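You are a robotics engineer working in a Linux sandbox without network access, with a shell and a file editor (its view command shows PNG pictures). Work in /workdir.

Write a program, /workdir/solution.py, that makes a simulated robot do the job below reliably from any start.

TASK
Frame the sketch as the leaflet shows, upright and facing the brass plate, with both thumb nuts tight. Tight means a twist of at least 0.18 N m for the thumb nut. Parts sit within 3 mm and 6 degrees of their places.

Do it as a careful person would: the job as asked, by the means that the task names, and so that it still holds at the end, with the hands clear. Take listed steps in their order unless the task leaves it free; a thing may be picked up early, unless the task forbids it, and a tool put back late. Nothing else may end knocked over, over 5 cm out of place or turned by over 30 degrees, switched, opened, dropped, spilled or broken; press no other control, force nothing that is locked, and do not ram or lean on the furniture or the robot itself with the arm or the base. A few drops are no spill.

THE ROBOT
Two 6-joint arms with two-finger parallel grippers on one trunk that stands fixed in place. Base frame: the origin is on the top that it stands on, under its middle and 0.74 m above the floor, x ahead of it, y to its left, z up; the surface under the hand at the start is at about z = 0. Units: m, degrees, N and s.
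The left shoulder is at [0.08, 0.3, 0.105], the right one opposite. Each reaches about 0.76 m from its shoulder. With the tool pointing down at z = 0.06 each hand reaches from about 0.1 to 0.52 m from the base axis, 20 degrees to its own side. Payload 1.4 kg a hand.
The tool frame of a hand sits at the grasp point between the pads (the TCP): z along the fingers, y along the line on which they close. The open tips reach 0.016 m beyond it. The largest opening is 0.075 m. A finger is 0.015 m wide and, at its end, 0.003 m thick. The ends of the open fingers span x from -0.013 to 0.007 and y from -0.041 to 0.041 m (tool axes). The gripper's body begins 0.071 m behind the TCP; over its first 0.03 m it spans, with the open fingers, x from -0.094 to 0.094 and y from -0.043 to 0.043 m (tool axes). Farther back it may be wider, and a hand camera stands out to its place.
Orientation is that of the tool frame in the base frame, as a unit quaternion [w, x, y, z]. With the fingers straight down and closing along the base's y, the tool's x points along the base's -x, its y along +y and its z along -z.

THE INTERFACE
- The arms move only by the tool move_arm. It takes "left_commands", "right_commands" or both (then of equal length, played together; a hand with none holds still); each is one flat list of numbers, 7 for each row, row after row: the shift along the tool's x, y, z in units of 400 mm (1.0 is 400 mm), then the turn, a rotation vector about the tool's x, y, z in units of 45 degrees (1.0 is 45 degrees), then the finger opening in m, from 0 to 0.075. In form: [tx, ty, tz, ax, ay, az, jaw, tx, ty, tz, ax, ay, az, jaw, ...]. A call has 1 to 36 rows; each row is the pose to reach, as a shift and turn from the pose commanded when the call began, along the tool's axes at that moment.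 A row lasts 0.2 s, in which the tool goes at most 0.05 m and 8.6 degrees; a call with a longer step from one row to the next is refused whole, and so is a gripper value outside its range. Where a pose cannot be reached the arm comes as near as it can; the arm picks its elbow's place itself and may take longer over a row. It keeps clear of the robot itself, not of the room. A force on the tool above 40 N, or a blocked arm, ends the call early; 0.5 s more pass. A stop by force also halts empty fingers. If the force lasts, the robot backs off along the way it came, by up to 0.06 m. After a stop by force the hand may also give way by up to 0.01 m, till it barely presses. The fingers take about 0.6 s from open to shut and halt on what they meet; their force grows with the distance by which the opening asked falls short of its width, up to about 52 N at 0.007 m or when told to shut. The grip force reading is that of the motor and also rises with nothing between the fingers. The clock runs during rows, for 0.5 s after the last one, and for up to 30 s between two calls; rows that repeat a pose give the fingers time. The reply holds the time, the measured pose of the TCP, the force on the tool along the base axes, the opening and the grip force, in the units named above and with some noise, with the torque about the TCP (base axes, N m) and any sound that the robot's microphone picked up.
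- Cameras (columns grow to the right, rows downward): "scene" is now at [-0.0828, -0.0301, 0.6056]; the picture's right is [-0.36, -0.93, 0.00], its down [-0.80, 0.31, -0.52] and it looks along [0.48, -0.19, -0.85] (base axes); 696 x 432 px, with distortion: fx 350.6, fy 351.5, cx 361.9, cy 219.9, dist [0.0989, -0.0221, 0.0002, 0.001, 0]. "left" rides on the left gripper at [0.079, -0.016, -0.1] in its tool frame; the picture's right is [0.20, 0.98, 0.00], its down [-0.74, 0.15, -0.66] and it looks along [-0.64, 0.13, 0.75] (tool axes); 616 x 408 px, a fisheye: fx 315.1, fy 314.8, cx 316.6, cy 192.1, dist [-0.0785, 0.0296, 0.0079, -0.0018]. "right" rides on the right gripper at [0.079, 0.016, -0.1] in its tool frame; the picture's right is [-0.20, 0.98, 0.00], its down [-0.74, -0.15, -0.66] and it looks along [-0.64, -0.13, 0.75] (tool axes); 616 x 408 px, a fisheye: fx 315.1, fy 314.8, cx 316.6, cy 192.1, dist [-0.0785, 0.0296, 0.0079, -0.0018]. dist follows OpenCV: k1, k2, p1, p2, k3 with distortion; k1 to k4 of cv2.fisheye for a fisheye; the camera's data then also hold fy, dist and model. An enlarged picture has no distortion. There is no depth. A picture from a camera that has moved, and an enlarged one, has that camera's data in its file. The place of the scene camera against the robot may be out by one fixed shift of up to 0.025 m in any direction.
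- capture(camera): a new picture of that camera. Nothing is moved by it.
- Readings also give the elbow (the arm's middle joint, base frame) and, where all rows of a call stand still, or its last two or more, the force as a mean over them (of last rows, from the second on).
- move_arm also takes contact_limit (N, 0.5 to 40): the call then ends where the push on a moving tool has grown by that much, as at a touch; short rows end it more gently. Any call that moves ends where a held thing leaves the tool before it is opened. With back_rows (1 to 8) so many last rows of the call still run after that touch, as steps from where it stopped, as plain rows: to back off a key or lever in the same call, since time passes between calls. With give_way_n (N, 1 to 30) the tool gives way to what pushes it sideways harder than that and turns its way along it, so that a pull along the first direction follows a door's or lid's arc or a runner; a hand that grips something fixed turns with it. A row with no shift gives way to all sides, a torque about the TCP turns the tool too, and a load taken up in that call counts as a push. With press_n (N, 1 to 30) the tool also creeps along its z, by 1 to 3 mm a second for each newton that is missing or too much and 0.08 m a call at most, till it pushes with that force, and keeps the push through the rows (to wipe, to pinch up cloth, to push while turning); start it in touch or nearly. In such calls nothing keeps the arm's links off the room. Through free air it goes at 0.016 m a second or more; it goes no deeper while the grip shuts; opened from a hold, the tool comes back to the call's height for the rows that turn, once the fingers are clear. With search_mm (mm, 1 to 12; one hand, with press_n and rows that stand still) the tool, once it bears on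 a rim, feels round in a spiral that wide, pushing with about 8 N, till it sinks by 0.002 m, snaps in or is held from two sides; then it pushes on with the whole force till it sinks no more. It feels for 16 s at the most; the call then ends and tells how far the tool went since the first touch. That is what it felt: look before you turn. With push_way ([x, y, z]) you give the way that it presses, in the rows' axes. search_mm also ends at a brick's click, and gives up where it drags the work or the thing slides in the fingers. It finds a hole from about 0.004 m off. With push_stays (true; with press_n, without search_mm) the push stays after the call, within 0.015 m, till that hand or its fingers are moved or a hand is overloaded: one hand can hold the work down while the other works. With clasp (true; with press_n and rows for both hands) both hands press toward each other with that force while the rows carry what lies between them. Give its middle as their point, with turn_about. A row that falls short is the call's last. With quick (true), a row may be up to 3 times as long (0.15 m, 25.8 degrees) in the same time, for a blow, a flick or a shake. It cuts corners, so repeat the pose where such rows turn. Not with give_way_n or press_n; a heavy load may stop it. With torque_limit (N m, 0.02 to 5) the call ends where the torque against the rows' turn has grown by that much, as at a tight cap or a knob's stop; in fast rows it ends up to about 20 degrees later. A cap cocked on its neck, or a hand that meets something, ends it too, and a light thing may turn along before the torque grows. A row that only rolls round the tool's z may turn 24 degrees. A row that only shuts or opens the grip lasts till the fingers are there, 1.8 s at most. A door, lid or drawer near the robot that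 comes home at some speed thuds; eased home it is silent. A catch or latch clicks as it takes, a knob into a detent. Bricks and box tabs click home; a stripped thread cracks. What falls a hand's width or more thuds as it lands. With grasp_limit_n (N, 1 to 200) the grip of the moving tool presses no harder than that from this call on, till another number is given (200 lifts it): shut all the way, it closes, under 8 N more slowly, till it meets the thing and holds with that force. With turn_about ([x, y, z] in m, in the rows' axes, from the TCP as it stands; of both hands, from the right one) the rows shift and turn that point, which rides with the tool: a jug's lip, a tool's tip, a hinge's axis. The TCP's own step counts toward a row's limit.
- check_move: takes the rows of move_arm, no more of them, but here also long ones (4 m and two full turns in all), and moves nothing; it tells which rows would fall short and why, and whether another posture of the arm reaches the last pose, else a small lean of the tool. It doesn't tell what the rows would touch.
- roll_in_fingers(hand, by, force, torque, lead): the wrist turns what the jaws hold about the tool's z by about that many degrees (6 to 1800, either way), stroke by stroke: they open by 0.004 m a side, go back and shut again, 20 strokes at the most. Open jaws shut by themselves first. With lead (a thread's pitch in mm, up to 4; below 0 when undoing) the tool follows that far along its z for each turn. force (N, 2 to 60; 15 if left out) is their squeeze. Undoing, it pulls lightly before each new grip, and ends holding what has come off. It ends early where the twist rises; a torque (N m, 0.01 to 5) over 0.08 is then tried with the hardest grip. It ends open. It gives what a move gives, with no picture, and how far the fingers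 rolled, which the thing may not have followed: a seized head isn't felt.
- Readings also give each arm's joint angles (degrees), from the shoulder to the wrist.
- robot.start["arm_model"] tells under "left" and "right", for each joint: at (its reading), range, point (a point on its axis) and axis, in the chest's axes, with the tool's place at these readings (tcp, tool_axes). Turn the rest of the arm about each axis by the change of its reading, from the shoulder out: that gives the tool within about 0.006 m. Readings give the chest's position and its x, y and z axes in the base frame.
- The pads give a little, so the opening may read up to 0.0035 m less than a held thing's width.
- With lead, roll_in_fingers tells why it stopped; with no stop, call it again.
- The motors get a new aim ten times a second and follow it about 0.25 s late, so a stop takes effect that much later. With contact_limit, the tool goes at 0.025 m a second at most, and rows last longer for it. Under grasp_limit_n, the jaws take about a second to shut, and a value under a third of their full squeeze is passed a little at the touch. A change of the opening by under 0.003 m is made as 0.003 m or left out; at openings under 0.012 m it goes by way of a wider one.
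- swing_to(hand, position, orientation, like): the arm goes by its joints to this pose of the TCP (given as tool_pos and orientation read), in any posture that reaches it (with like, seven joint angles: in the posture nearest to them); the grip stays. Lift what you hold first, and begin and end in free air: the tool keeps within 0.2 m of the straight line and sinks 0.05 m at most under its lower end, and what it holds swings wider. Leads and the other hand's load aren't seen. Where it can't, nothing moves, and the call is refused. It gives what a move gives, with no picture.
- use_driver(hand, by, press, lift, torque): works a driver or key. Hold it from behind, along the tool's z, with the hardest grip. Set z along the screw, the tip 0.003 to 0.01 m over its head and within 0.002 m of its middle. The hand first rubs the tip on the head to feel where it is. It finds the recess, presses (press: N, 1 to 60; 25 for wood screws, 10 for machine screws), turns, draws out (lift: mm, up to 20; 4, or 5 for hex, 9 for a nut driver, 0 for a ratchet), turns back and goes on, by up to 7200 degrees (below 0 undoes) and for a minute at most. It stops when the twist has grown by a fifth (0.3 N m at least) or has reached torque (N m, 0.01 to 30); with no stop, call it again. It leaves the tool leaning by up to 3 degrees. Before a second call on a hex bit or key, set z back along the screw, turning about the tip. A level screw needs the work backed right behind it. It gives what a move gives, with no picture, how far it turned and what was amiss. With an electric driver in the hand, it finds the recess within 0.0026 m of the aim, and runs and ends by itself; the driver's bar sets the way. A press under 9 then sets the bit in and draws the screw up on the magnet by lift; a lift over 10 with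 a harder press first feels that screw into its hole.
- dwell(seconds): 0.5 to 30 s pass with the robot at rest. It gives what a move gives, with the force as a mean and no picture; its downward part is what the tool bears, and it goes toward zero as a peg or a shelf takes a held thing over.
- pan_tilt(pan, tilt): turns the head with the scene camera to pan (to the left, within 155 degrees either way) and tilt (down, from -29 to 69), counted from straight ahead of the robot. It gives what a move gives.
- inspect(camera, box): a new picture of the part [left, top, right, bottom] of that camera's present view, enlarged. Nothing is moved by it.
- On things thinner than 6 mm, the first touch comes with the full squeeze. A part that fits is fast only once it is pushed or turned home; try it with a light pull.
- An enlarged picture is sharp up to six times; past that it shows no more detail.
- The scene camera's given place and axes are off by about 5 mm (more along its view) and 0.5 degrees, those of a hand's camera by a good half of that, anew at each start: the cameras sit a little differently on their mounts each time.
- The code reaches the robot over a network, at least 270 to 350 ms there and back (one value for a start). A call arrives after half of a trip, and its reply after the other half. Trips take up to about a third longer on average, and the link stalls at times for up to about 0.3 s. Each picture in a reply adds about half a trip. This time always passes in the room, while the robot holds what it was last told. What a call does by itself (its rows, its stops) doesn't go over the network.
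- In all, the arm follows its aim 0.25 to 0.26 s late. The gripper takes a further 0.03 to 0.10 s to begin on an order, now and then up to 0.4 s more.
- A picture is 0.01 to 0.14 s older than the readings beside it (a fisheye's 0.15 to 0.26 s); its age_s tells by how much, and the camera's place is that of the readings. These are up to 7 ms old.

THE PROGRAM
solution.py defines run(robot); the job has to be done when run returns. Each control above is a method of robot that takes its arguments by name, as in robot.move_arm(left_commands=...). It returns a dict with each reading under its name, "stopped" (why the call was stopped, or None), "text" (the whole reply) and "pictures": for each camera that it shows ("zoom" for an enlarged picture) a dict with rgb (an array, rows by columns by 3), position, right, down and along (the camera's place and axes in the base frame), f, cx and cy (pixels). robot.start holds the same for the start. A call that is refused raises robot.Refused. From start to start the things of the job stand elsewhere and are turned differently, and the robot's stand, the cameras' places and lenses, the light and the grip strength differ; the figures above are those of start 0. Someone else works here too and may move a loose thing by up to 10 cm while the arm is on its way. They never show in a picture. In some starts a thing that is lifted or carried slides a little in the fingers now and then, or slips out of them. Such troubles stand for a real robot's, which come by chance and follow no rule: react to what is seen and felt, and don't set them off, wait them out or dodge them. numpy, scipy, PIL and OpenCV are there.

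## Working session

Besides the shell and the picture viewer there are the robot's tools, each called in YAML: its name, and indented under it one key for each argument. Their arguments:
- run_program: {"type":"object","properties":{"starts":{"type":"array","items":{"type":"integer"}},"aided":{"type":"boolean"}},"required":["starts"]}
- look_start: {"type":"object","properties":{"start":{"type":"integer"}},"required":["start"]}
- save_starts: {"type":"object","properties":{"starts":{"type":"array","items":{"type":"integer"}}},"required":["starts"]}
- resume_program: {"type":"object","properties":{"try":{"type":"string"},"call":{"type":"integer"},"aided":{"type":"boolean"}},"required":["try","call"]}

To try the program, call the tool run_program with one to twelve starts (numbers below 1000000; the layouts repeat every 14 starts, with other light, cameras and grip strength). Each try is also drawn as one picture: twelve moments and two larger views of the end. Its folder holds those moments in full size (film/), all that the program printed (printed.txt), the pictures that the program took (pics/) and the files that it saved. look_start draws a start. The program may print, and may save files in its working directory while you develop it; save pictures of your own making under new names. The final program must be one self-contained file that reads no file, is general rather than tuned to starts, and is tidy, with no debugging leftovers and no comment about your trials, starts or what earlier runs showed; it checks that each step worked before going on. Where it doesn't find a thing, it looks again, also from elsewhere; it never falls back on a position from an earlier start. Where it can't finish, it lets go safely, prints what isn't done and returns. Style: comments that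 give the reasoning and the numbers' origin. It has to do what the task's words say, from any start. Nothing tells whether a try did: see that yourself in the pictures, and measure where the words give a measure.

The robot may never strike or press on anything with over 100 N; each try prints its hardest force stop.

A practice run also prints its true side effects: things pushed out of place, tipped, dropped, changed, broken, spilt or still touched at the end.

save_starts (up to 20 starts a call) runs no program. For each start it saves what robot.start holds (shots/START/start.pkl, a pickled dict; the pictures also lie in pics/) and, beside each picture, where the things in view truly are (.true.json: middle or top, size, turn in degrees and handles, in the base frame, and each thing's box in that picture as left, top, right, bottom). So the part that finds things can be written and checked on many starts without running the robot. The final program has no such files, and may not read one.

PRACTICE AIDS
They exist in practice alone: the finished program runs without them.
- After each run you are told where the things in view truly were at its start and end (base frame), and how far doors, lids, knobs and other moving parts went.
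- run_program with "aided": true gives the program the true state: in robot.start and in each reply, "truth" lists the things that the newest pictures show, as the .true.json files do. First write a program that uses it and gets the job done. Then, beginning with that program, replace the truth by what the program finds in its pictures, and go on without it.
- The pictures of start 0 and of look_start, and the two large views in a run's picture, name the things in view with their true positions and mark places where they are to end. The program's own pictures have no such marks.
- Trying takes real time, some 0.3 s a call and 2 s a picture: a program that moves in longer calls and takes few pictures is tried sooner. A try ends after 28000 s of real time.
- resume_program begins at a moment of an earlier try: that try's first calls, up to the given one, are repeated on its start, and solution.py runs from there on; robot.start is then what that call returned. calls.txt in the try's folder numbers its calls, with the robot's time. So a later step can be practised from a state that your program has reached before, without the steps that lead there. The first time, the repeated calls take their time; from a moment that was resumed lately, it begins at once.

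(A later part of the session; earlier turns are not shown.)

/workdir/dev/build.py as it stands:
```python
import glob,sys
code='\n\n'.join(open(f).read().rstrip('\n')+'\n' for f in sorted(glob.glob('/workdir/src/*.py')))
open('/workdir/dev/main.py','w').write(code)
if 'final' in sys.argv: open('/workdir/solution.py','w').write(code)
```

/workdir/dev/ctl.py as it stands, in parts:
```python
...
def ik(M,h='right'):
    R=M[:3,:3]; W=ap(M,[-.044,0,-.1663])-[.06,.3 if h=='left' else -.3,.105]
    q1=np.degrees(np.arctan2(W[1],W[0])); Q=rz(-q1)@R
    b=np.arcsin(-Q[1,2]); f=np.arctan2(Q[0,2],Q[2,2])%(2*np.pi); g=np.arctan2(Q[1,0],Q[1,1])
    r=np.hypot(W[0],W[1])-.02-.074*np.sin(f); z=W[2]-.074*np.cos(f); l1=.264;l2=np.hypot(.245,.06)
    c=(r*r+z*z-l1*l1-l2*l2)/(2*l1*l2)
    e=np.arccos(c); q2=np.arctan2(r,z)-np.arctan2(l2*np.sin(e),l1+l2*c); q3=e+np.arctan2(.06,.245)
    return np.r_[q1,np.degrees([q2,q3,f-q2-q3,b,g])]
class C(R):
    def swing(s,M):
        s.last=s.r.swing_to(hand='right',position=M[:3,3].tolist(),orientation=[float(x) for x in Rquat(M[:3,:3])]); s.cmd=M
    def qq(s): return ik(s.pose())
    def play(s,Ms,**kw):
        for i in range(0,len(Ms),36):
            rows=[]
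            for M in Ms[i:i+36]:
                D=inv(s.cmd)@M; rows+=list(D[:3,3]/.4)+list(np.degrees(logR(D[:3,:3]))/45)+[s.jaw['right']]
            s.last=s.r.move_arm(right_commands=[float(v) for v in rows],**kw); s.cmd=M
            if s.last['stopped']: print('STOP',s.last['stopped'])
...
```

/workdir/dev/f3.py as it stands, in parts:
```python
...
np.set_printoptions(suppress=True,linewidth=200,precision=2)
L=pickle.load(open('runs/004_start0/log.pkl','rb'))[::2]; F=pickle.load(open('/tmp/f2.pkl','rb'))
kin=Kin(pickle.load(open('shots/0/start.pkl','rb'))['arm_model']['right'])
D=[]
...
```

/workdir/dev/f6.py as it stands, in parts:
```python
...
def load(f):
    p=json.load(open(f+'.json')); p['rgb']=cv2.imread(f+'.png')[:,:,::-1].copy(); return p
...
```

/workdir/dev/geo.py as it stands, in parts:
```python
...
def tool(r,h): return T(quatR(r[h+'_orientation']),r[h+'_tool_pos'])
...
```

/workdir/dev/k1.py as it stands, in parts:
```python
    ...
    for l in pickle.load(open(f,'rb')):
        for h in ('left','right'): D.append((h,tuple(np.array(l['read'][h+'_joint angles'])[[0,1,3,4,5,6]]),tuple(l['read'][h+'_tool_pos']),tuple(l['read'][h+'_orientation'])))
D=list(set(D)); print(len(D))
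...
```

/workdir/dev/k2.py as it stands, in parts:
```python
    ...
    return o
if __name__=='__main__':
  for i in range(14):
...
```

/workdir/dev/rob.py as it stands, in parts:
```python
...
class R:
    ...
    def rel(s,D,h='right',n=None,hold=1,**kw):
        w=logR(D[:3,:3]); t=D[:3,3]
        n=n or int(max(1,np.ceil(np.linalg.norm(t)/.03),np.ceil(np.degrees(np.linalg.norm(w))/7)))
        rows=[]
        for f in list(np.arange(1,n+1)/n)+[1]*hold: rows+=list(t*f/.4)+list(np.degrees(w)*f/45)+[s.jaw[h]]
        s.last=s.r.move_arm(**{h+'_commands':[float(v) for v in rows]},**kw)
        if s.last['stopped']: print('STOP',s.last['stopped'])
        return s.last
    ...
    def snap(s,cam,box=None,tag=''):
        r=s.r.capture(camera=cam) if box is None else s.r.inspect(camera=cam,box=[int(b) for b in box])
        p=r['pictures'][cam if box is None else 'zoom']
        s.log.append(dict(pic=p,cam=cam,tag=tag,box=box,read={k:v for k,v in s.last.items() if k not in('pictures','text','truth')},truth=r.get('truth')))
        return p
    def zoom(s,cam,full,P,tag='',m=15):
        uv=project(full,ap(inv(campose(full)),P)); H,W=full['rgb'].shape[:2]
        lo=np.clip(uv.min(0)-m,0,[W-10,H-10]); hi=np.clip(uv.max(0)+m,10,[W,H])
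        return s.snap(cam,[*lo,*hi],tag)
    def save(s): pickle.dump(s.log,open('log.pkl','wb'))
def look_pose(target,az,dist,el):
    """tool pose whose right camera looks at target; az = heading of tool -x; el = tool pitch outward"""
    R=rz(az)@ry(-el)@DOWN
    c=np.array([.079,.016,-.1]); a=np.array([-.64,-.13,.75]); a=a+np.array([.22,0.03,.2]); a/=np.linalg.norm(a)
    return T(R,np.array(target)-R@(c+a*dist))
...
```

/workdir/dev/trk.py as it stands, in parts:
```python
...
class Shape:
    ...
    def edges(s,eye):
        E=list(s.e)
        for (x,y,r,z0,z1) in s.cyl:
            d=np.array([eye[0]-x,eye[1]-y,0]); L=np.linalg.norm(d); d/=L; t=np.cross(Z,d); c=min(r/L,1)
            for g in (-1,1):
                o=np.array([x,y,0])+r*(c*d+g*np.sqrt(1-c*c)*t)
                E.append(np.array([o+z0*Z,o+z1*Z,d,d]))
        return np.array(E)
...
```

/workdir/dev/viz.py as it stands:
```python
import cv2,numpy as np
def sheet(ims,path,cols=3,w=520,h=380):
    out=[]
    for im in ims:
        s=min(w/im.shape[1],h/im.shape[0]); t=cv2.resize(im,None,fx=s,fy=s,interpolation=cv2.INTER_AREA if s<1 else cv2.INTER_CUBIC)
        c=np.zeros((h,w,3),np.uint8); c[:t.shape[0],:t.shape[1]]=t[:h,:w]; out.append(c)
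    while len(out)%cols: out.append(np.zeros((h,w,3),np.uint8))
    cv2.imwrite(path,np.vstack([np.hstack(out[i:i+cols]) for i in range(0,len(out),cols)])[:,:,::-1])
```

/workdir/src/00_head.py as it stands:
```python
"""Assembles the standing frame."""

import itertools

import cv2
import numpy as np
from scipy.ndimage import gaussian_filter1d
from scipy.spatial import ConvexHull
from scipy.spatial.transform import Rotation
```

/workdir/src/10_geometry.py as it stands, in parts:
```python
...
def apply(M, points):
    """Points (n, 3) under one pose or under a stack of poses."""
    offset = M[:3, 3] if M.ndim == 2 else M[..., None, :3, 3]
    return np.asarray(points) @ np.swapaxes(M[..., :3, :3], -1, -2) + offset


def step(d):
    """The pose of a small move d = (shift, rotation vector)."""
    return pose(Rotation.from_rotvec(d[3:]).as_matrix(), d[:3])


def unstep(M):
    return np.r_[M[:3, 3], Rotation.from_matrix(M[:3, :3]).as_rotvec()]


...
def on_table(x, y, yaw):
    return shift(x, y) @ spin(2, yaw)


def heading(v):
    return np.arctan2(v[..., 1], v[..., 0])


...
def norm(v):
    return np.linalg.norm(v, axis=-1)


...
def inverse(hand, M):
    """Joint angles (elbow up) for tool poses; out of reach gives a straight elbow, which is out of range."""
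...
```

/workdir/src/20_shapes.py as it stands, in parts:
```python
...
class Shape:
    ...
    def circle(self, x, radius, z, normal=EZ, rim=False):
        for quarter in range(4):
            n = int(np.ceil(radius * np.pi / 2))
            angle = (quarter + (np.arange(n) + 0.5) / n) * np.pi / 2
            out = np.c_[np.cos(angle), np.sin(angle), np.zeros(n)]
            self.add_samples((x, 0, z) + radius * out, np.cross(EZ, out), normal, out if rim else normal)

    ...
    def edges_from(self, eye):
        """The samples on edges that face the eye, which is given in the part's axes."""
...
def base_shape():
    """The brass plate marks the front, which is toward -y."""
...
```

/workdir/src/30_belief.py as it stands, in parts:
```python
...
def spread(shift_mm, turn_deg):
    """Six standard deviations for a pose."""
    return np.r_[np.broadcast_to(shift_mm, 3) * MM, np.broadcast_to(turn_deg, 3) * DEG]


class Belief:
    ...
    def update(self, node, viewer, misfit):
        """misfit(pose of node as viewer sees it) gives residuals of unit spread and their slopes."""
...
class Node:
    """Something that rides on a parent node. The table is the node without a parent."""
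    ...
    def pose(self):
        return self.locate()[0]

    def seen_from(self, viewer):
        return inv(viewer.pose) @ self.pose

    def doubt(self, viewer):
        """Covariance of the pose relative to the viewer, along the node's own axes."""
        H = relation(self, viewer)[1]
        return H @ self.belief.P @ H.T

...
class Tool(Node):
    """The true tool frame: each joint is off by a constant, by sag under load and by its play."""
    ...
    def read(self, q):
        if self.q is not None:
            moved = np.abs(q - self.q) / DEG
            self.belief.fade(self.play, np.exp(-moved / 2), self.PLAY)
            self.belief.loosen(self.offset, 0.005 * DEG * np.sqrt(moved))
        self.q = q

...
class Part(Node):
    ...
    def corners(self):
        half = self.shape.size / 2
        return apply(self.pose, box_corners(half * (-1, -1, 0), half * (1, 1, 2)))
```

View /tmp/a.png

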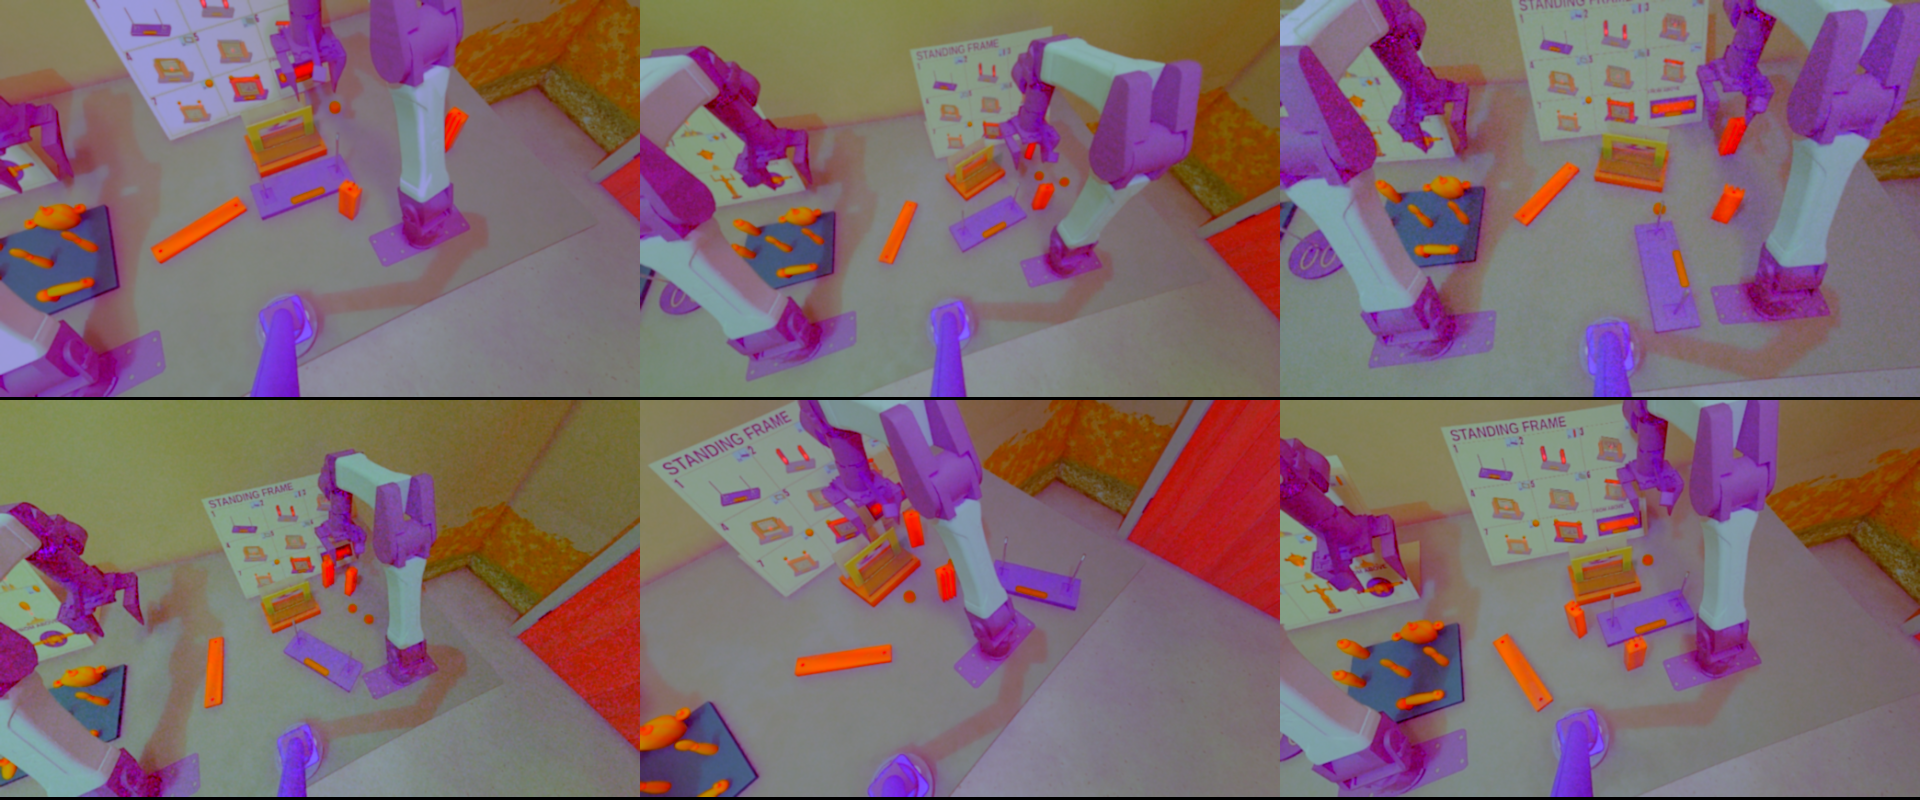

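```bash
cd /workdir; cat > src/40_pictures.py <<'EOF'
# ---------------------------------------------------------------- pictures

def project(lens, P):
    """Pixels of points given in the camera's axes."""
    z = np.maximum(P[..., 2], 1e-3)
    x, y, k = P[..., 0] / z, P[..., 1] / z, lens.get("dist")
    if lens.get("model") == "fisheye":
        r = norm(P[..., :2]) + 1e-12
        angle = np.arctan2(r, P[..., 2])
        a = np.minimum(angle, 1.5) ** 2
        scale = angle * (1 + a * (k[0] + a * (k[1] + a * (k[2] + a * k[3])))) / r
        x, y = P[..., 0] * scale, P[..., 1] * scale
    elif k is not None:
        a = np.minimum(x * x + y * y, 3.0)
        scale = 1 + a * (k[0] + a * (k[1] + a * k[4]))
        x, y = (x * scale + 2 * k[2] * x * y + k[3] * (a + 2 * x * x),
                y * scale + 2 * k[3] * x * y + k[2] * (a + 2 * y * y))
    return np.stack([lens["cx"] + lens["f"] * x, lens["cy"] + lens.get("fy", lens["f"]) * y], -1)


def given_pose(data):
    u, _, vt = np.linalg.svd(np.array([data["right"], data["down"], data["along"]]).T)
    return pose(u @ vt, data["position"])


class Lens:
    """A camera's optics and frame size."""

    def __init__(self, data):
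        self.data, self.size = data, np.array(data["rgb"].shape[1::-1])

    def pixels(self, M, points):
        return project(self.data, apply(M, points))

    def shows(self, M, points, border=5):
        P = apply(M, points)
        uv = project(self.data, P)
        # The fisheye's corners are black from about 62 degrees off its axis.
        return (uv > border).all(-1) & (uv < self.size - 1 - border).all(-1) & (P[..., 2] > 0.5 * norm(P))

    def slopes(self, M, points):
        """How the pixels move with a small move of the part: (n, 2, 6)."""
        moved = self.pixels(np.array([M @ step(d) for d in 1e-5 * np.eye(6)]), points)
        return np.moveaxis(moved - self.pixels(M, points), 0, -1) / 1e-5


class Picture(Lens):
    """Colours are logarithms, so that neither the light's strength nor its cast matters."""

    def __init__(self, data, camera):
        super().__init__(data)
        self.camera = camera
        self.log = np.log(cv2.GaussianBlur(data["rgb"].astype(np.float32), (0, 0), 0.6) + 8)
        red, green, blue = cv2.split(self.log)
        # Hue counts double, since shadows hardly change it.
        self.channels = cv2.merge([(red + green + blue) / 3, 2 * (red - green), 1.2 * (green - blue)])
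        smooth = cv2.GaussianBlur(self.channels, (0, 0), 1.0)
        self.gradient = [cv2.Sobel(smooth, -1, *order) / 8 for order in ((1, 0), (0, 1))]
        self.grain = max(float(np.median(norm(self.gradient[0][::4, ::4]))), 0.002)

    def lookup(self, image, uv):
        u, v = np.moveaxis(np.clip(np.rint(uv), 0, self.size - 1).astype(int), -1, 0)
        return image[..., v, u]

    @functools.cached_property
    def colours(self):
        """For each material, how much each pixel looks like it (0 to 1), judged against the bare table."""
        red, green, blue = cv2.split(cv2.GaussianBlur(self.log, (0, 0), 0.6) - self.camera.table_colour)
        redness, yellowness = red - green, green - blue

        def ramp(value, start, end):
            return np.clip((value - start) / (end - start), 0, 1)

        golden = ramp(yellowness - 1.3 * np.maximum(redness, 0.1), 0.1, 0.3)
        return {"brass": golden * ramp(redness, 0.02, 0.08),
                "wood": ramp(redness, 0.07, 0.14) * (1 - golden),
                "slate": ramp(yellowness, -0.01, -0.05) * ramp(green, -0.1, -0.25) * ramp(abs(redness), 0.12, 0.07)}

    @functools.cached_property
    def edge_distances(self):
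        """For eight directions of the normal, each pixel's distance to such an edge."""
        gx, gy = self.gradient
        xx, yy, xy = (np.einsum("ijk,ijk->ij", a, b) for a, b in ((gx, gx), (gy, gy), (gx, gy)))
        strength = np.sqrt(np.hypot(xx - yy, 2 * xy))
        direction = np.arctan2(2 * xy, xx - yy) / 2 / np.pi * 8
        edge = (strength > 3.5 * self.grain) & (strength > 0.7 * cv2.dilate(strength, np.ones((3, 3))))
        off = [~(edge & (abs((direction - k + 4) % 8 - 4) < 0.9)) for k in range(8)]
        return np.array([cv2.distanceTransform(mask.astype(np.uint8), cv2.DIST_L2, 3) for mask in off])

    def nearest_edges(self, uv, normals, reach):
        """Offset along each normal to the likeliest edge within reach, and a weight for its strength."""
        offsets = np.arange(-reach - 3, reach + 3.01, 0.5)
        profile = 0
        for along in (-3, -1.5, 0, 1.5, 3):
            start = uv + along * normals[:, ::-1] * (1, -1)
            line = (start[:, None] + offsets[:, None] * normals[:, None]).astype(np.float32)
            profile = profile + cv2.remap(self.channels, line, None, cv2.INTER_LINEAR, borderMode=cv2.BORDER_REPLICATE)
        slope = norm(gaussian_filter1d(profile / 5, 1.6, axis=1, order=1)) * 2 / self.grain
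        before, here, after = slope[:, :-2], slope[:, 1:-1], slope[:, 2:]
        offsets = offsets[1:-1]
        peak = (here >= before) & (here > after) & (abs(offsets) <= reach)
        merit = peak * np.minimum(here, 8 + here / 8) * np.exp(-(offsets / reach) ** 2)
        best = np.arange(len(uv)), merit.argmax(1)
        between_samples = (before - after)[best] / np.minimum((before - 2 * here + after)[best], -1e-6) / 4
        weight = np.clip((here[best] - 1.5) / 2.5, 0, 1) * peak[best]
        return offsets[best[1]] + np.clip(between_samples, -0.25, 0.25), weight


def behind_boxes(points, eye, boxes):
    """Whether the line from each point to the eye passes through a box; a box doesn't hide its own edges."""
    rays = eye - points
    rays[abs(rays) < 1e-9] = 1e-9
    hidden = np.zeros(len(points), bool)
    for lo, hi in boxes:
        a, b = (lo + 0.2 * MM - points) / rays, (hi - 0.2 * MM - points) / rays
        enter, leave = np.minimum(a, b).max(1), np.maximum(a, b).min(1)
        hidden |= (leave > np.maximum(enter, 0)) & (enter < 1)
    return hidden


def behind_balls(points, eye, balls):
    rays, centres = points - eye, balls[:, :3] - eye
    length = norm(rays)[:, None]
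    along = np.clip(rays @ centres.T / length, 0, length)
    return ((centres ** 2).sum(1) - 2 * along * (rays @ centres.T / length) + along ** 2 < balls[:, 3] ** 2).any(1)


# ---------------------------------------------------------------- matching a shape to a picture

class Match:
    """Lays a part's edges on a picture. M is the part's pose in the camera's axes;
    hidden(points in the camera's axes) tells what other things cover."""

    def __init__(self, picture, shape, M, hidden):
        self.picture, self.shape, self.M = picture, shape, M
        eye = inv(M)[:3, 3]
        samples = shape.edges_from(eye)
        samples = samples[picture.shows(M, samples[:, :3])]
        per_mm = norm(self.runs(samples))
        samples = samples[np.diff(np.cumsum(per_mm) // np.clip(per_mm.sum() / 500, 2.5, 8), prepend=0) > 0]
        covered = behind_boxes(samples[:, :3], eye, shape.boxes) | hidden(apply(M, samples[:, :3]))
        self.samples = samples[~covered]
        self.points = self.samples[:, :3]
        self.quality = 0.0

    def runs(self, samples):
        ends = [self.picture.pixels(self.M, samples[:, :3] + k * MM * samples[:, 3:6]) for k in (-0.5, 0.5)]
        return ends[1] - ends[0]

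    def normals(self):
        runs = self.runs(self.samples)
        return runs[:, ::-1] * (-1, 1) / (norm(runs)[:, None] + 1e-9)

    def guesses(self, doubt, hidden, count=4):
        """A few likely poses: random tries within the doubt, narrowed round by round about the best."""
        picture, rng = self.picture, np.random.default_rng(0)
        chosen = np.unique(np.linspace(0, len(self.points) - 1, 160).astype(int))
        inner = self.inner_points(hidden)
        points = np.vstack([self.points[chosen], inner])
        direction = np.rint(heading(self.normals()[chosen]) / np.pi * 8).astype(int) % 8
        root = np.linalg.cholesky(doubt + 1e-12 * np.eye(6))
        slopes = picture.slopes(self.M, points) @ root
        variances, modes = np.linalg.eigh(np.einsum("nij,nik->jk", slopes, slopes) / len(points))
        sizes = np.sqrt(np.maximum(variances, 1e-6))       # pixels moved by one standard deviation
        if sizes.max() < 1:
            return [self.M]
        start, slopes = picture.pixels(self.M, points), (slopes @ modes).reshape(-1, 6)
        tries, tolerance, n = rng.normal(size=(2500, 6)) * 1.4, max(sizes.max() / 3, 1.2), len(chosen)
        while True:
            uv = start + (tries @ slopes.T).reshape(len(tries), -1, 2)
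            inside = ((uv > 0) & (uv < picture.size)).all(-1)
            u, v = np.moveaxis(np.clip(np.rint(uv[:, :n]), 0, picture.size - 1).astype(int), -1, 0)
            near = 1 / (1 + (picture.edge_distances[direction, v, u] / tolerance) ** 2)
            merit = np.where(inside[:, :n], near, 0.35).mean(1) - 0.003 * (tries ** 2).sum(1)
            if len(inner):
                coloured = picture.lookup(picture.colours[self.shape.colour], uv[:, n:])
                merit += 0.7 * np.where(inside[:, n:], coloured, 0.6).mean(1)
            last, best = tolerance < 1.5, []
            order = tries[np.argsort(-merit)[:600]]
            while len(order) and len(best) < (count if last else 25):
                best.append(order[0])
                order = order[norm((order - order[0]) * sizes) > (2.5 if last else 0.8 * tolerance)]
            if last:
                return [self.M @ step(root @ modes @ z) for z in best]
            tolerance /= 1.8
            jitter = rng.normal(size=(50, len(best), 6)) * np.minimum(1.2 * tolerance / sizes, 0.6)
            jitter[0] = 0
            tries = (np.array(best) + jitter).reshape(-1, 6)

    def inner_points(self, hidden):
        """Points within the part that should show its colour."""
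        if self.shape.colour is None:
            return np.zeros((0, 3))
        lo, hi = self.shape.boxes[0]
        points = lo + (hi - lo) * np.random.default_rng(0).uniform(0.05, 0.95, (60, 3))
        return points[self.picture.shows(self.M, points) & ~hidden(apply(self.M, points))]

    def colour_share(self, hidden):
        uv = self.picture.pixels(self.M, self.inner_points(hidden))
        return self.picture.lookup(self.picture.colours[self.shape.colour], uv).mean() if len(uv) > 5 else 1.0

    def refine(self, expected, doubt):
        """Gauss-Newton on the distances to the nearest edges, with the expected pose as a prior."""
        firmness = np.linalg.inv(doubt + 1e-12 * np.eye(6))
        edge = np.unique(self.samples[:, 12], return_inverse=True)[1]
        # Bevels and contact shadows put a whole edge off by about 0.15 mm, however many samples it has.
        bias = 0.25 + 0.15 * MM * self.picture.data["f"] / norm(apply(self.M, self.points))
        for reach in (5, 4, 3, 2.5):
            uv, self.normal = self.picture.pixels(self.M, self.points), self.normals()
            offset, strength = self.picture.nearest_edges(uv, self.normal, reach)
            self.target = uv + offset[:, None] * self.normal
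            for _ in range(2):
                fits = strength / (1 + (self.distances(self.M) / (bias + reach / 8)) ** 2) ** 2
                self.weight = np.sqrt(fits / (0.5 + np.bincount(edge, fits)[edge] * bias ** 2 / 2))
                residuals, slopes = self.misfit(self.M)
                pull = firmness @ unstep(inv(expected) @ self.M)
                self.M = self.M @ step(-np.linalg.solve(slopes.T @ slopes + firmness, slopes.T @ residuals + pull))
        moved = unstep(inv(expected) @ self.M)
        self.surprise = moved @ firmness @ moved
        self.fits = strength * np.exp(-0.5 * (self.distances(self.M) / (bias + 0.5)) ** 2)
        self.quality = self.fits.mean()
        return self

    def distances(self, M):
        return ((self.picture.pixels(M, self.points) - self.target) * self.normal).sum(1)

    def misfit(self, M):
        slopes = np.einsum("ni,nij->nj", self.normal, self.picture.slopes(M, self.points))
        return self.weight * self.distances(M), self.weight[:, None] * slopes


def best_match(picture, shape, M, doubt, hidden):
    """The best fit near the expected pose M, or None if too little of the part is in view."""
    first = Match(picture, shape, M, hidden)
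    if len(first.points) < 12:
        return None
    matches = [Match(picture, shape, guess, hidden) for guess in first.guesses(doubt, hidden)]
    matches = [match.refine(M, doubt) for match in matches if len(match.points) >= 12]
    return max(matches, key=lambda match: match.quality - 0.004 * match.surprise, default=None)
EOF
sed -i 's/^import itertools/import functools\nimport itertools/' src/00_head.py
cat > dev/dbg.py <<'EOF'
import numpy as np, cv2
from viz import sheet
def overlay(m,im=None,before=None):
    im=np.ascontiguousarray(m.picture.data['rgb']).copy() if im is None else im
    uv=m.picture.pixels(m.M,m.points)
    f=getattr(m,'fits',np.zeros(len(uv)))
    for u,w in zip(uv,f): cv2.circle(im,tuple(np.round(u*16).astype(int).tolist()),14,(0,255,0) if w>.4 else (255,0,0),-1,cv2.LINE_AA,4)
    return im
EOF
cat > dev/t1.py <<'EOF'
import sys,pickle,time; sys.path.insert(0,'dev')
from main import *; from dbg import *
np.set_printoptions(suppress=True,linewidth=200,precision=2)
L=pickle.load(open('runs/004_start0/log.pkl','rb')); s=pickle.load(open('shots/0/start.pkl','rb'))
def tp(r,h):
    q=r[h+'_orientation']; return pose(Rotation.from_quat(np.roll(q,-1)).as_matrix(),r[h+'_tool_pos'])
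mounts=[inv(tp(l['read'],'right'))@given_pose(l['pic']) for l in L]
mount=pose(Rotation.from_matrix([m[:3,:3] for m in mounts]).mean().as_matrix(),np.mean([m[:3,3] for m in mounts],0)); np.set_printoptions(precision=4);print(mount);np.set_printoptions(precision=2)
b=Belief(); table=Node(b); tool=Tool(b,'right'); cam=Node(b,tool,mount,spread(2.5,.3)); cam.table_colour=np.log(np.float32([130,141,124]))
base=Part(b,'base',base_shape()); base.put(table,on_table(.248,-.14,-89*DEG),spread((.5,.5,.01),(.01,.01,.3)))
nohide=lambda P: np.zeros(len(P),bool); ims=[]
for i,l in enumerate(L):
    t=time.time(); pic=Picture(l['pic'],cam); tool.read(inverse('right',given_pose(l['pic'])@inv(mount)))
    M=base.seen_from(cam); S=base.doubt(cam)
    m=best_match(pic,base.shape,M,S,nohide)
    d=unstep(inv(M)@m.M); print(i,len(m.points),'q %.2f sur %.1f col %.2f grain %.4f'%(m.quality,m.surprise,m.colour_share(nohide),pic.grain),d[:3]/MM,d[3:]/DEG,'%.2fs'%(time.time()-t))
    if m.quality>.4: b.update(base,cam,m.misfit)
    ims.append(overlay(m))
print(b.x[tool.offset]/DEG,b.x[tool.sag]/DEG,b.x[tool.foot]/spread(1,1),b.x[cam.block]/spread(1,1))
sheet(ims[:8],'/tmp/a.png',4,480,480)
EOF
python dev/build.py; python dev/t1.py
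```

```text
[[-0.2015 -0.7389 -0.643   0.0788]
 [ 0.9795 -0.1518 -0.1325  0.0164]
 [ 0.0003 -0.6565  0.7544 -0.1006]
 [ 0.      0.      0.      1.    ]]
0 435 q 0.76 sur 2.6 col 0.94 grain 0.0111 [17.38  1.04 -7.11] [-1.33 -3.98  1.2 ] 0.27s
1 488 q 0.83 sur 6.1 col 0.92 grain 0.0082 [-0.19 -0.3   0.04] [-0.09  0.05  0.02] 0.04s
2 375 q 0.75 sur 5.5 col 0.81 grain 0.0123 [-0.71 -3.05 -1.84] [-0.38 -0.18 -0.16] 0.15s
3 488 q 0.76 sur 12.1 col 0.86 grain 0.0082 [-0.37 -0.44 -0.07] [-0.16  0.05  0.07] 0.03s
4 493 q 0.81 sur 1.2 col 0.70 grain 0.0107 [-2.18  2.13  1.56] [ 0.22  0.27 -0.  ] 0.15s
5 490 q 0.85 sur 5.9 col 0.66 grain 0.0072 [-0.26  0.28  0.16] [0.1  0.12 0.07] 0.03s
6 492 q 0.80 sur 5.6 col 0.84 grain 0.0105 [0.68 2.64 0.93] [ 0.34 -0.03 -0.11] 0.13s
7 492 q 0.81 sur 7.6 col 0.82 grain 0.0082 [-0.24  0.02  0.13] [0.06 0.01 0.14] 0.04s
8 493 q 0.72 sur 3.7 col 0.66 grain 0.0119 [-2.04  1.29  0.64] [0.13 0.25 0.03] 0.12s
9 493 q 0.78 sur 6.5 col 0.63 grain 0.0075 [-0.14  0.08  0.35] [-0.01  0.06 -0.02] 0.03s
10 493 q 0.78 sur 4.9 col 0.64 grain 0.0104 [ 0.97 -1.43 -0.95] [-0.25 -0.09 -0.13] 0.03s
11 491 q 0.83 sur 5.0 col 0.61 grain 0.0077 [-0.13  0.05  0.36] [0.03 0.07 0.01] 0.03s
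12 492 q 0.70 sur 2.2 col 0.56 grain 0.0106 [-1.49  0.04  0.08] [0.01 0.14 0.08] 0.03s
13 494 q 0.75 sur 5.4 col 0.52 grain 0.0070 [-0.03  0.28  0.13] [-0.   -0.01 -0.01] 0.03s
14 492 q 0.76 sur 3.1 col 0.69 grain 0.0107 [ 0.71 -0.84 -0.71] [-0.15 -0.09 -0.09] 0.03s
15 490 q 0.81 sur 6.4 col 0.67 grain 0.0069 [-0.14  0.14  0.38] [ 0.03  0.04 -0.03] 0.03s
16 491 q 0.81 sur 1.9 col 0.73 grain 0.0098 [0.54 1.09 0.21] [ 0.09 -0.02 -0.15] 0.11s
17 491 q 0.80 sur 3.9 col 0.71 grain 0.0075 [-0.18  0.08  0.22] [0.04 0.05 0.03] 0.03s
18 381 q 0.64 sur 2.6 col 0.84 grain 0.0142 [ 0.44 -0.07 -0.13] [-0.04  0.01 -0.26] 0.11s
19 494 q 0.77 sur 8.9 col 0.85 grain 0.0083 [-0.31 -0.46 -0.27] [-0.13  0.03 -0.02] 0.03s
20 493 q 0.81 sur 0.5 col 0.67 grain 0.0093 [-0.38  0.44  0.32] [0.05 0.04 0.03] 0.10s
21 492 q 0.81 sur 4.6 col 0.68 grain 0.0070 [-0.29  0.16  0.25] [0.05 0.04 0.07] 0.03s
22 379 q 0.67 sur 3.2 col 0.75 grain 0.0131 [-2.08 -0.61  0.2 ] [-0.    0.22  0.16] 0.10s
23 488 q 0.76 sur 6.6 col 0.73 grain 0.0082 [ 0.01 -0.34  0.01] [-0.03 -0.03 -0.02] 0.03s
24 494 q 0.76 sur 12.6 col 0.84 grain 0.0090 [0.25 2.35 1.  ] [ 0.3  -0.3  -0.03] 0.12s
25 494 q 0.75 sur 9.0 col 0.85 grain 0.0071 [-0.12 -0.03  0.32] [ 0.02 -0.12  0.07] 0.03s
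26 478 q 0.71 sur 3.4 col 0.64 grain 0.0115 [ 1.22  0.42 -0.65] [-0.02 -0.13 -0.23] 0.09s
27 488 q 0.83 sur 12.5 col 0.56 grain 0.0084 [-0.33 -0.27 -0.2 ] [-0.05  0.08 -0.04] 0.03s
28 493 q 0.81 sur 1.5 col 0.65 grain 0.0099 [-0.16  0.88  0.72] [ 0.12  0.07 -0.05] 0.11s
29 493 q 0.81 sur 7.1 col 0.68 grain 0.0076 [-0.26  0.02  0.21] [0.04 0.03 0.08] 0.04s
30 490 q 0.80 sur 4.8 col 0.78 grain 0.0119 [ 0.53 -1.64 -0.75] [-0.25 -0.03 -0.16] 0.11s
31 491 q 0.83 sur 7.2 col 0.76 grain 0.0074 [-0.17  0.19  0.4 ] [ 0.05  0.06 -0.01] 0.04s
32 491 q 0.83 sur 7.6 col 0.88 grain 0.0102 [ 1.71  0.43 -1.23] [-0.12 -0.24 -0.17] 0.10s
33 491 q 0.83 sur 8.3 col 0.87 grain 0.0079 [-0.35  0.15 -0.01] [0.04 0.   0.1 ] 0.04s
34 457 q 0.74 sur 1.7 col 0.86 grain 0.0117 [-0.47 -0.98 -0.27] [-0.15  0.05 -0.02] 0.12s
35 489 q 0.76 sur 7.3 col 0.86 grain 0.0079 [-0.22 -0.32  0.08] [-0.05  0.03  0.03] 0.04s
36 493 q 0.72 sur 1.4 col 0.80 grain 0.0095 [-0.69 -0.78 -0.17] [-0.08  0.03  0.13] 0.10s
37 492 q 0.80 sur 11.2 col 0.80 grain 0.0060 [0.02 0.42 0.15] [ 0.05 -0.01  0.02] 0.03s
38 492 q 0.63 sur 3.3 col 0.89 grain 0.0094 [ 0.16 -1.15 -0.04] [-0.18  0.04 -0.08] 0.03s
39 493 q 0.72 sur 9.7 col 0.84 grain 0.0065 [0.03 0.42 0.41] [ 0.06  0.04 -0.03] 0.03s
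40 491 q 0.78 sur 1.6 col 0.62 grain 0.0108 [-0.68  0.73  0.25] [0.09 0.06 0.06] 0.10s
41 491 q 0.82 sur 6.7 col 0.56 grain 0.0069 [-0.21  0.38  0.17] [0.04 0.02 0.01] 0.03s
42 446 q 0.79 sur 1.0 col 0.94 grain 0.0110 [ 0.46 -0.08 -0.4 ] [-0.06 -0.03 -0.13] 0.10s
43 490 q 0.85 sur 9.4 col 0.89 grain 0.0082 [-0.37 -0.23 -0.09] [-0.02  0.06  0.03] 0.03s
44 491 q 0.77 sur 0.4 col 0.81 grain 0.0127 [ 0.07  0.18 -0.1 ] [ 0.01 -0.02 -0.03] 0.03s
45 491 q 0.81 sur 6.0 col 0.77 grain 0.0087 [-0.22 -0.11  0.08] [0.02 0.04 0.05] 0.03s
46 369 q 0.65 sur 0.2 col 0.81 grain 0.0135 [ 0.06 -0.1  -0.14] [-0.01 -0.05  0.05] 0.03s
47 489 q 0.70 sur 12.3 col 0.74 grain 0.0085 [-0.08 -0.49 -0.11] [-0.07  0.01 -0.01] 0.03s
48 491 q 0.80 sur 2.3 col 0.83 grain 0.0094 [-0.23  0.79  0.65] [ 0.12 -0.02  0.04] 0.10s
49 492 q 0.77 sur 7.9 col 0.87 grain 0.0080 [-0.29 -0.04  0.12] [ 0.01 -0.01  0.08] 0.03s
50 491 q 0.78 sur 1.7 col 0.85 grain 0.0117 [0.09 0.43 0.31] [ 0.04  0.09 -0.19] 0.10s
51 492 q 0.83 sur 5.6 col 0.81 grain 0.0087 [-0.34 -0.08  0.21] [0.02 0.08 0.03] 0.03s
52 491 q 0.78 sur 1.0 col 0.80 grain 0.0097 [-0.27 -0.62 -0.04] [-0.07  0.06  0.01] 0.03s
53 492 q 0.80 sur 7.3 col 0.78 grain 0.0073 [-0.11 -0.16  0.51] [0.05 0.06 0.08] 0.03s
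54 492 q 0.77 sur 2.6 col 0.81 grain 0.0092 [0.33 0.95 0.2 ] [ 0.11 -0.08 -0.03] 0.10s
55 493 q 0.76 sur 9.2 col 0.87 grain 0.0073 [-0.25  0.03  0.24] [ 0.03 -0.02  0.1 ] 0.04s
56 492 q 0.72 sur 1.1 col 0.60 grain 0.0116 [0.04 0.73 0.34] [ 0.08  0.05 -0.12] 0.11s
57 491 q 0.75 sur 5.0 col 0.55 grain 0.0077 [-0.18  0.18  0.22] [ 0.02  0.06 -0.05] 0.04s
58 464 q 0.80 sur 2.0 col 0.89 grain 0.0116 [ 1.01  0.52 -0.18] [ 0.02 -0.08 -0.18] 0.10s
59 492 q 0.82 sur 12.4 col 0.90 grain 0.0084 [-0.36 -0.19  0.09] [0.01 0.07 0.07] 0.04s
[-0.34 -0.28 -0.88 -2.58 -3.3   1.5 ] [ 0.    0.12  0.    0.11  0.26 -0.09] [-12.51  -9.21  -7.18  -0.66  -0.23  -0.05] [-0.89 -0.36 -2.45  0.15 -0.29 -0.17]
```

```bash
cd /workdir; cat > dev/t2.py <<'EOF'
import sys,pickle,time; sys.path.insert(0,'dev')
from main import *; from dbg import *
np.set_printoptions(suppress=True,linewidth=200,precision=2)
L=pickle.load(open('runs/004_start0/log.pkl','rb'))
mount=pose(Rotation.from_matrix([[-0.2015,-0.7389,-0.643],[0.9795,-0.1518,-0.1325],[0.0003,-0.6565,0.7544]]).as_matrix(),[.0788,.0164,-.1006])
for a,z in ((0,0),(-.5,-.5),(-.5,0),(.5,.5),(.5,0)):
    b=Belief(); table=Node(b); tool=Tool(b,'right'); cam=Node(b,tool,mount,spread(2.5,.3)); cam.table_colour=np.log(np.float32([130,141,124]))
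    base=Part(b,'base',base_shape()); base.put(table,on_table(.248,-.14,-89*DEG),spread((.5,.5,.01),(.01,.01,.3)))
    nohide=lambda P: np.zeros(len(P),bool); D=[];S_=[]
    for i,l in enumerate(L):
        p=dict(l['pic']); o=z if i%2 else a; p['cx']+=o; p['cy']+=o
        pic=Picture(p,cam); tool.read(inverse('right',given_pose(l['pic'])@inv(mount)))
        M=base.seen_from(cam); m=best_match(pic,base.shape,M,base.doubt(cam),nohide)
        if i%2: D.append((m.M[:3,3]-M[:3,3])/MM); S_.append(m.surprise)
        b.update(base,cam,m.misfit)
    print(a,z,np.mean(D,0),np.std(D,0),np.mean(S_))
EOF
python dev/t2.py
```

```text
0 0 [0.29 0.2  0.07] [0.1  0.08 0.17] 7.684614526516427
-0.5 -0.5 [ 0.15  0.1  -0.07] [0.09 0.07 0.16] 2.627264616281226
-0.5 0 [-0.04 -0.06 -0.12] [0.08 0.06 0.15] 2.061596326467492
0.5 0.5 [0.44 0.32 0.15] [0.1  0.09 0.18] 17.098831710232837
0.5 0 [0.56 0.42 0.23] [0.14 0.13 0.21] 27.886001556058044
```

```bash
cd /workdir; python - <<'EOF'
import re
s=open('src/40_pictures.py').read()
s=s.replace('''    return np.stack([lens["cx"] + lens["f"] * x, lens["cy"] + lens.get("fy", lens["f"]) * y], -1)
''','''    # Whole pictures count cx and cy from the first pixel's corner, enlarged ones from its middle.
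    uv = np.stack([lens["cx"] + lens["f"] * x, lens["cy"] + lens.get("fy", lens["f"]) * y], -1)
    return uv if k is None else uv - 0.5
''')
open('src/40_pictures.py','w').write(s)
EOF
python dev/build.py
cat > solution.py <<'EOF'
import sys; sys.path.insert(0,'/workdir/dev')
from ctl import *
def run(robot):
    c=C(robot); rng=np.random.default_rng(1)
    B=corners([.248,-.14,.073],np.array([.21,.08,.145]),-89)
    full=c.snap('scene',tag='full')
    c.rel(T(None,[0,0,-.06]))
    n=0
    for az,el in ((50,25),(20,35),(80,30),(40,50),(100,40),(0,40),(60,60)):
        for d in (.3,):
            M=look_pose([.248,-.14,.05],az,d,el)
            try: c.swing(M)
            except robot.Refused as e: print(e); continue
            f=c.snap('right',tag='base'); c.zoom('right',f,B,'basez'); c.zoom('scene',full,B,'basez')
    Ms=[]
    while len(Ms)<26:
        M=T(rz(rng.uniform(-20,130))@ry(-rng.uniform(45,110))@DOWN@rz(rng.uniform(-180,180)),[rng.uniform(.2,.3),rng.uniform(-.1,.08),.3])
        q=ik(M)
        if np.isnan(q).any() or abs(q[3])>84 or abs(q[4])>84 or abs(q[5])>114 or q[1]<-80 or q[2]>170 or q[0]>75: continue
        if min(ap(M,[[.09,0,-.1],[-.1,0,-.1],[-.044,0,-.17]])[:,2])<.2: continue
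        Ms.append(M)
    G=np.array([[x,y,z] for x in(-.1,.1) for y in (-.08,.08) for z in(-.16,.02)])
    for M in Ms:
        try: c.swing(M)
        except robot.Refused as e: print(e); continue
        for jaw in (0.,.075):
            c.jaw['right']=jaw; c.play([M]*5)
            c.zoom('scene',full,ap(c.pose(),G),'g%d'%(jaw*1000),m=0)
    c.swing(T(rz(80)@ry(-60)@DOWN,[.2,0.,.25]))
    for jaw in (.075,.06,.045,.03,.015,0):
        c.jaw['right']=jaw; c.play([c.cmd]*5); c.snap('right',tag='self'); c.snap('right',[130,100,530,408],'selfz')
    c.save()
EOF
```

```text
(no output)
```

run_program:
  starts: [0]
  aided: true

```text
start 0: the program ran to its end; ended at 189 s after 148 calls; force stops 0; side effects: none; picture: runs/009_start0/film.png
truly, at the start (base frame, m): frame base middle [0.248, -0.14, 0.073], turned -89.0 degrees; frame side middle [0.163, -0.452, 0.051], turned -73.0 degrees; frame side middle [0.151, -0.144, 0.018], turned 126.0 degrees; ball and cone sketch middle [0.419, -0.072, 0.053], turned -84.0 degrees; window mount middle [0.379, -0.076, 0.053], turned -84.0 degrees; acrylic pane middle [0.34, -0.08, 0.053], turned -84.0 degrees; top rail middle [0.186, 0.103, 0.007], turned -9.0 degrees; thumb nut middle [0.113, -0.113, 0.009], turned -145.0 degrees; thumb nut middle [0.361, -0.305, 0.009], turned 15.0 degrees; manikin chest middle [0.351, 0.31, 0.05], turned -90.0 degrees; manikin forearm middle [0.281, 0.277, 0.052], turned -90.0 degrees; manikin forearm middle [0.281, 0.347, 0.052], turned -90.0 degrees; manikin thigh middle [0.351, 0.425, 0.05], turned -90.0 degrees; peg board middle [0.283, 0.35, 0.021], turned -90.0 degrees; manikin shin middle [0.288, 0.425, 0.05], turned -90.0 degrees; manikin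 upper arm middle [0.213, 0.313, 0.033], turned -90.0 degrees
truly, at the end (base frame, m): frame base middle [0.248, -0.14, 0.073], turned -89.0 degrees; frame side middle [0.163, -0.452, 0.051], turned -73.0 degrees; frame side middle [0.151, -0.144, 0.018], turned 126.0 degrees; ball and cone sketch middle [0.419, -0.072, 0.053], turned -84.0 degrees; window mount middle [0.379, -0.076, 0.053], turned -84.0 degrees; acrylic pane middle [0.34, -0.08, 0.053], turned -84.0 degrees; top rail middle [0.186, 0.103, 0.007], turned -9.0 degrees; thumb nut middle [0.113, -0.113, 0.009], turned -145.0 degrees; thumb nut middle [0.361, -0.305, 0.009], turned 15.0 degrees; manikin chest middle [0.351, 0.31, 0.05], turned -90.0 degrees; manikin forearm middle [0.281, 0.277, 0.052], turned -90.0 degrees; manikin forearm middle [0.281, 0.347, 0.052], turned -90.0 degrees; manikin thigh middle [0.351, 0.425, 0.05], turned -90.0 degrees; peg board middle [0.283, 0.35, 0.021], turned -90.0 degrees; manikin shin middle [0.288, 0.425, 0.05], turned -90.0 degrees; manikin upper arm middle [0.213, 0.313, 0.033], turned -90.0 degrees
it found no way there; nothing moved
it found no way there; nothing moved
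it found no way there; nothing moved
it found no way there; nothing moved
it found no way there; nothing moved
it found no way there; nothing moved
it found no way there; nothing moved
it found no way there; nothing moved
it found no way there; nothing moved
```

```bash
cd /workdir; cat > dev/t3.py <<'EOF'
import sys,pickle,time; sys.path.insert(0,'dev')
from main import *; from dbg import *
np.set_printoptions(suppress=True,linewidth=200,precision=2)
L=pickle.load(open('runs/009_start0/log.pkl','rb'))
mount=pose(Rotation.from_matrix([[-0.2015,-0.7389,-0.643],[0.9795,-0.1518,-0.1325],[0.0003,-0.6565,0.7544]]).as_matrix(),[.0788,.0164,-.1006])
def tp(r,h='right'):
    q=r[h+'_orientation']; return pose(Rotation.from_quat(np.roll(q,-1)).as_matrix(),r[h+'_tool_pos'])
b=Belief(); table=Node(b); tool=Tool(b,'right'); cam=Node(b,tool,mount,spread(2.5,.3)); cam.table_colour=np.log(np.float32([130,141,124]))
sc=Node(b,table,given_pose(L[0]['pic']),spread(12,.6)); sc.table_colour=np.log(np.float32([166,179,158]))
base=Part(b,'base',base_shape()); base.put(table,on_table(.248,-.14,-89*DEG),spread((.5,.5,.01),(.01,.01,.3)))
nohide=lambda P: np.zeros(len(P),bool)
L4=pickle.load(open('runs/004_start0/log.pkl','rb'))
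for l in L4+L:
    if l['tag']!='basez': continue
    c=cam if l['cam']=='right' else sc
    pic=Picture(l['pic'],c)
    if c is cam: tool.read(inverse('right',given_pose(l['pic'])@inv(mount)))
    m=best_match(pic,base.shape,base.seen_from(c),base.doubt(c),nohide)
    if c is sc: print(l['cam'],m.quality,m.surprise)
    if m.quality>.5: b.update(base,c,m.misfit)
print(b.x[sc.block]/spread(1,1), b.x[cam.block]/spread(1,1))
g=np.mgrid[-.13:.11:.002,-.1:.1:.002,-.22:.03:.002]; P=g.reshape(3,-1).T.astype(np.float32); ims=[]; out={}
for tag in ('g0','g75'):
    cnt=np.zeros(len(P),int)
    for l in L:
        if l['tag']!=tag: continue
        tool.read(inverse('right',tp(l['read']))); M=tool.seen_from(sc); lens=Lens(l['pic'])
        im=cv2.GaussianBlur(l['pic']['rgb'],(0,0),.7); bg=(im[...,1]>105).astype(np.uint8)
        uv=lens.pixels(M,P); ok=((uv>0)&(uv<lens.size-1)).all(1); u=uv.astype(int).clip(0,lens.size-1)
        cnt+=ok&(bg[u[:,1],u[:,0]]>0)
        o=l['pic']['rgb'].copy(); w=int(tag[1:])/2000
        for u in lens.pixels(M,[[-.003,w,.016],[-.003,-w,.016],[.0788,.0164,-.1006]]): cv2.circle(o,tuple(u.astype(int).tolist()),3,(255,0,0),-1)
        if tag=='g75': ims.append(o)
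    out[tag]=cnt.reshape(g.shape[1:])
pickle.dump((g,out),open('/tmp/carve.pkl','wb'))
sheet(ims[:12],'/tmp/a.png',4,480,330)
import matplotlib; matplotlib.use('Agg'); import matplotlib.pyplot as plt
f,ax=plt.subplots(2,3,figsize=(19,12))
for r,tag in enumerate(out):
    o=out[tag]
    ax[r,0].imshow(o.min(1).T.clip(0,4),extent=[-131,109,29,-221],cmap='gray'); ax[r,1].imshow(o.min(0).T.clip(0,4),extent=[-101,99,29,-221],cmap='gray'); ax[r,2].imshow(o[:,:,45:].min(2).T.clip(0,4),extent=[-131,109,99,-101],cmap='gray')
for a in ax.ravel(): a.grid(alpha=.4)
plt.tight_layout(); plt.savefig('/tmp/b.png',dpi=80)
EOF
python dev/t3.py
```

```text
scene 0.8510343040600499 2.7169071059677687
scene 0.6966433174022271 0.9105942299415749
[ -3.95  -7.93 -13.46   0.17   0.25   0.38] [-0.82  0.59 -3.25  0.17 -0.31 -0.21]Traceback (most recent call last):
  File "/workdir/dev/t3.py", line 37, in <module>
    import matplotlib; matplotlib.use('Agg'); import matplotlib.pyplot as plt
    ^^^^^^^^^^^^^^^^^
ModuleNotFoundError: No module named 'matplotlib'
```

```bash
cd /workdir; sed -i '/^import matplotlib/,$d' dev/t3.py; cat > dev/t4.py <<'EOF'
import pickle,numpy as np,cv2
g,out=pickle.load(open('/tmp/carve.pkl','rb'))
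def plot(a,u0,v0):
    im=cv2.cvtColor(cv2.resize((a.T.clip(0,3)*70+40).astype(np.uint8),None,fx=5,fy=5,interpolation=0),cv2.COLOR_GRAY2BGR); c=np.full((640,620,3),255,np.uint8); c[:im.shape[0],:im.shape[1]]=im
    for t in range(-240,240,20):
        x=int((t-u0+1)*2.5); y=int((t-v0+1)*2.5)
        cv2.line(c,(x,0),(x,640),(0,0,255) if t==0 else (255,150,0),1); cv2.line(c,(0,y),(620,y),(0,0,255) if t==0 else (255,150,0),1)
        cv2.putText(c,str(t),(x+1,635),0,.4,(0,0,0)); cv2.putText(c,str(t),(585,y-2),0,.4,(0,0,0))
    return c
if __name__=='__main__':
    cv2.imwrite('/tmp/b.png',np.vstack([np.hstack([plot(o.min(1),-130,-220),plot(o.min(0),-100,-220),plot(o[:,:,45:].min(2),-130,-100)]) for o in out.values()]))
EOF
python dev/t4.py
```

```text
(no output)
```

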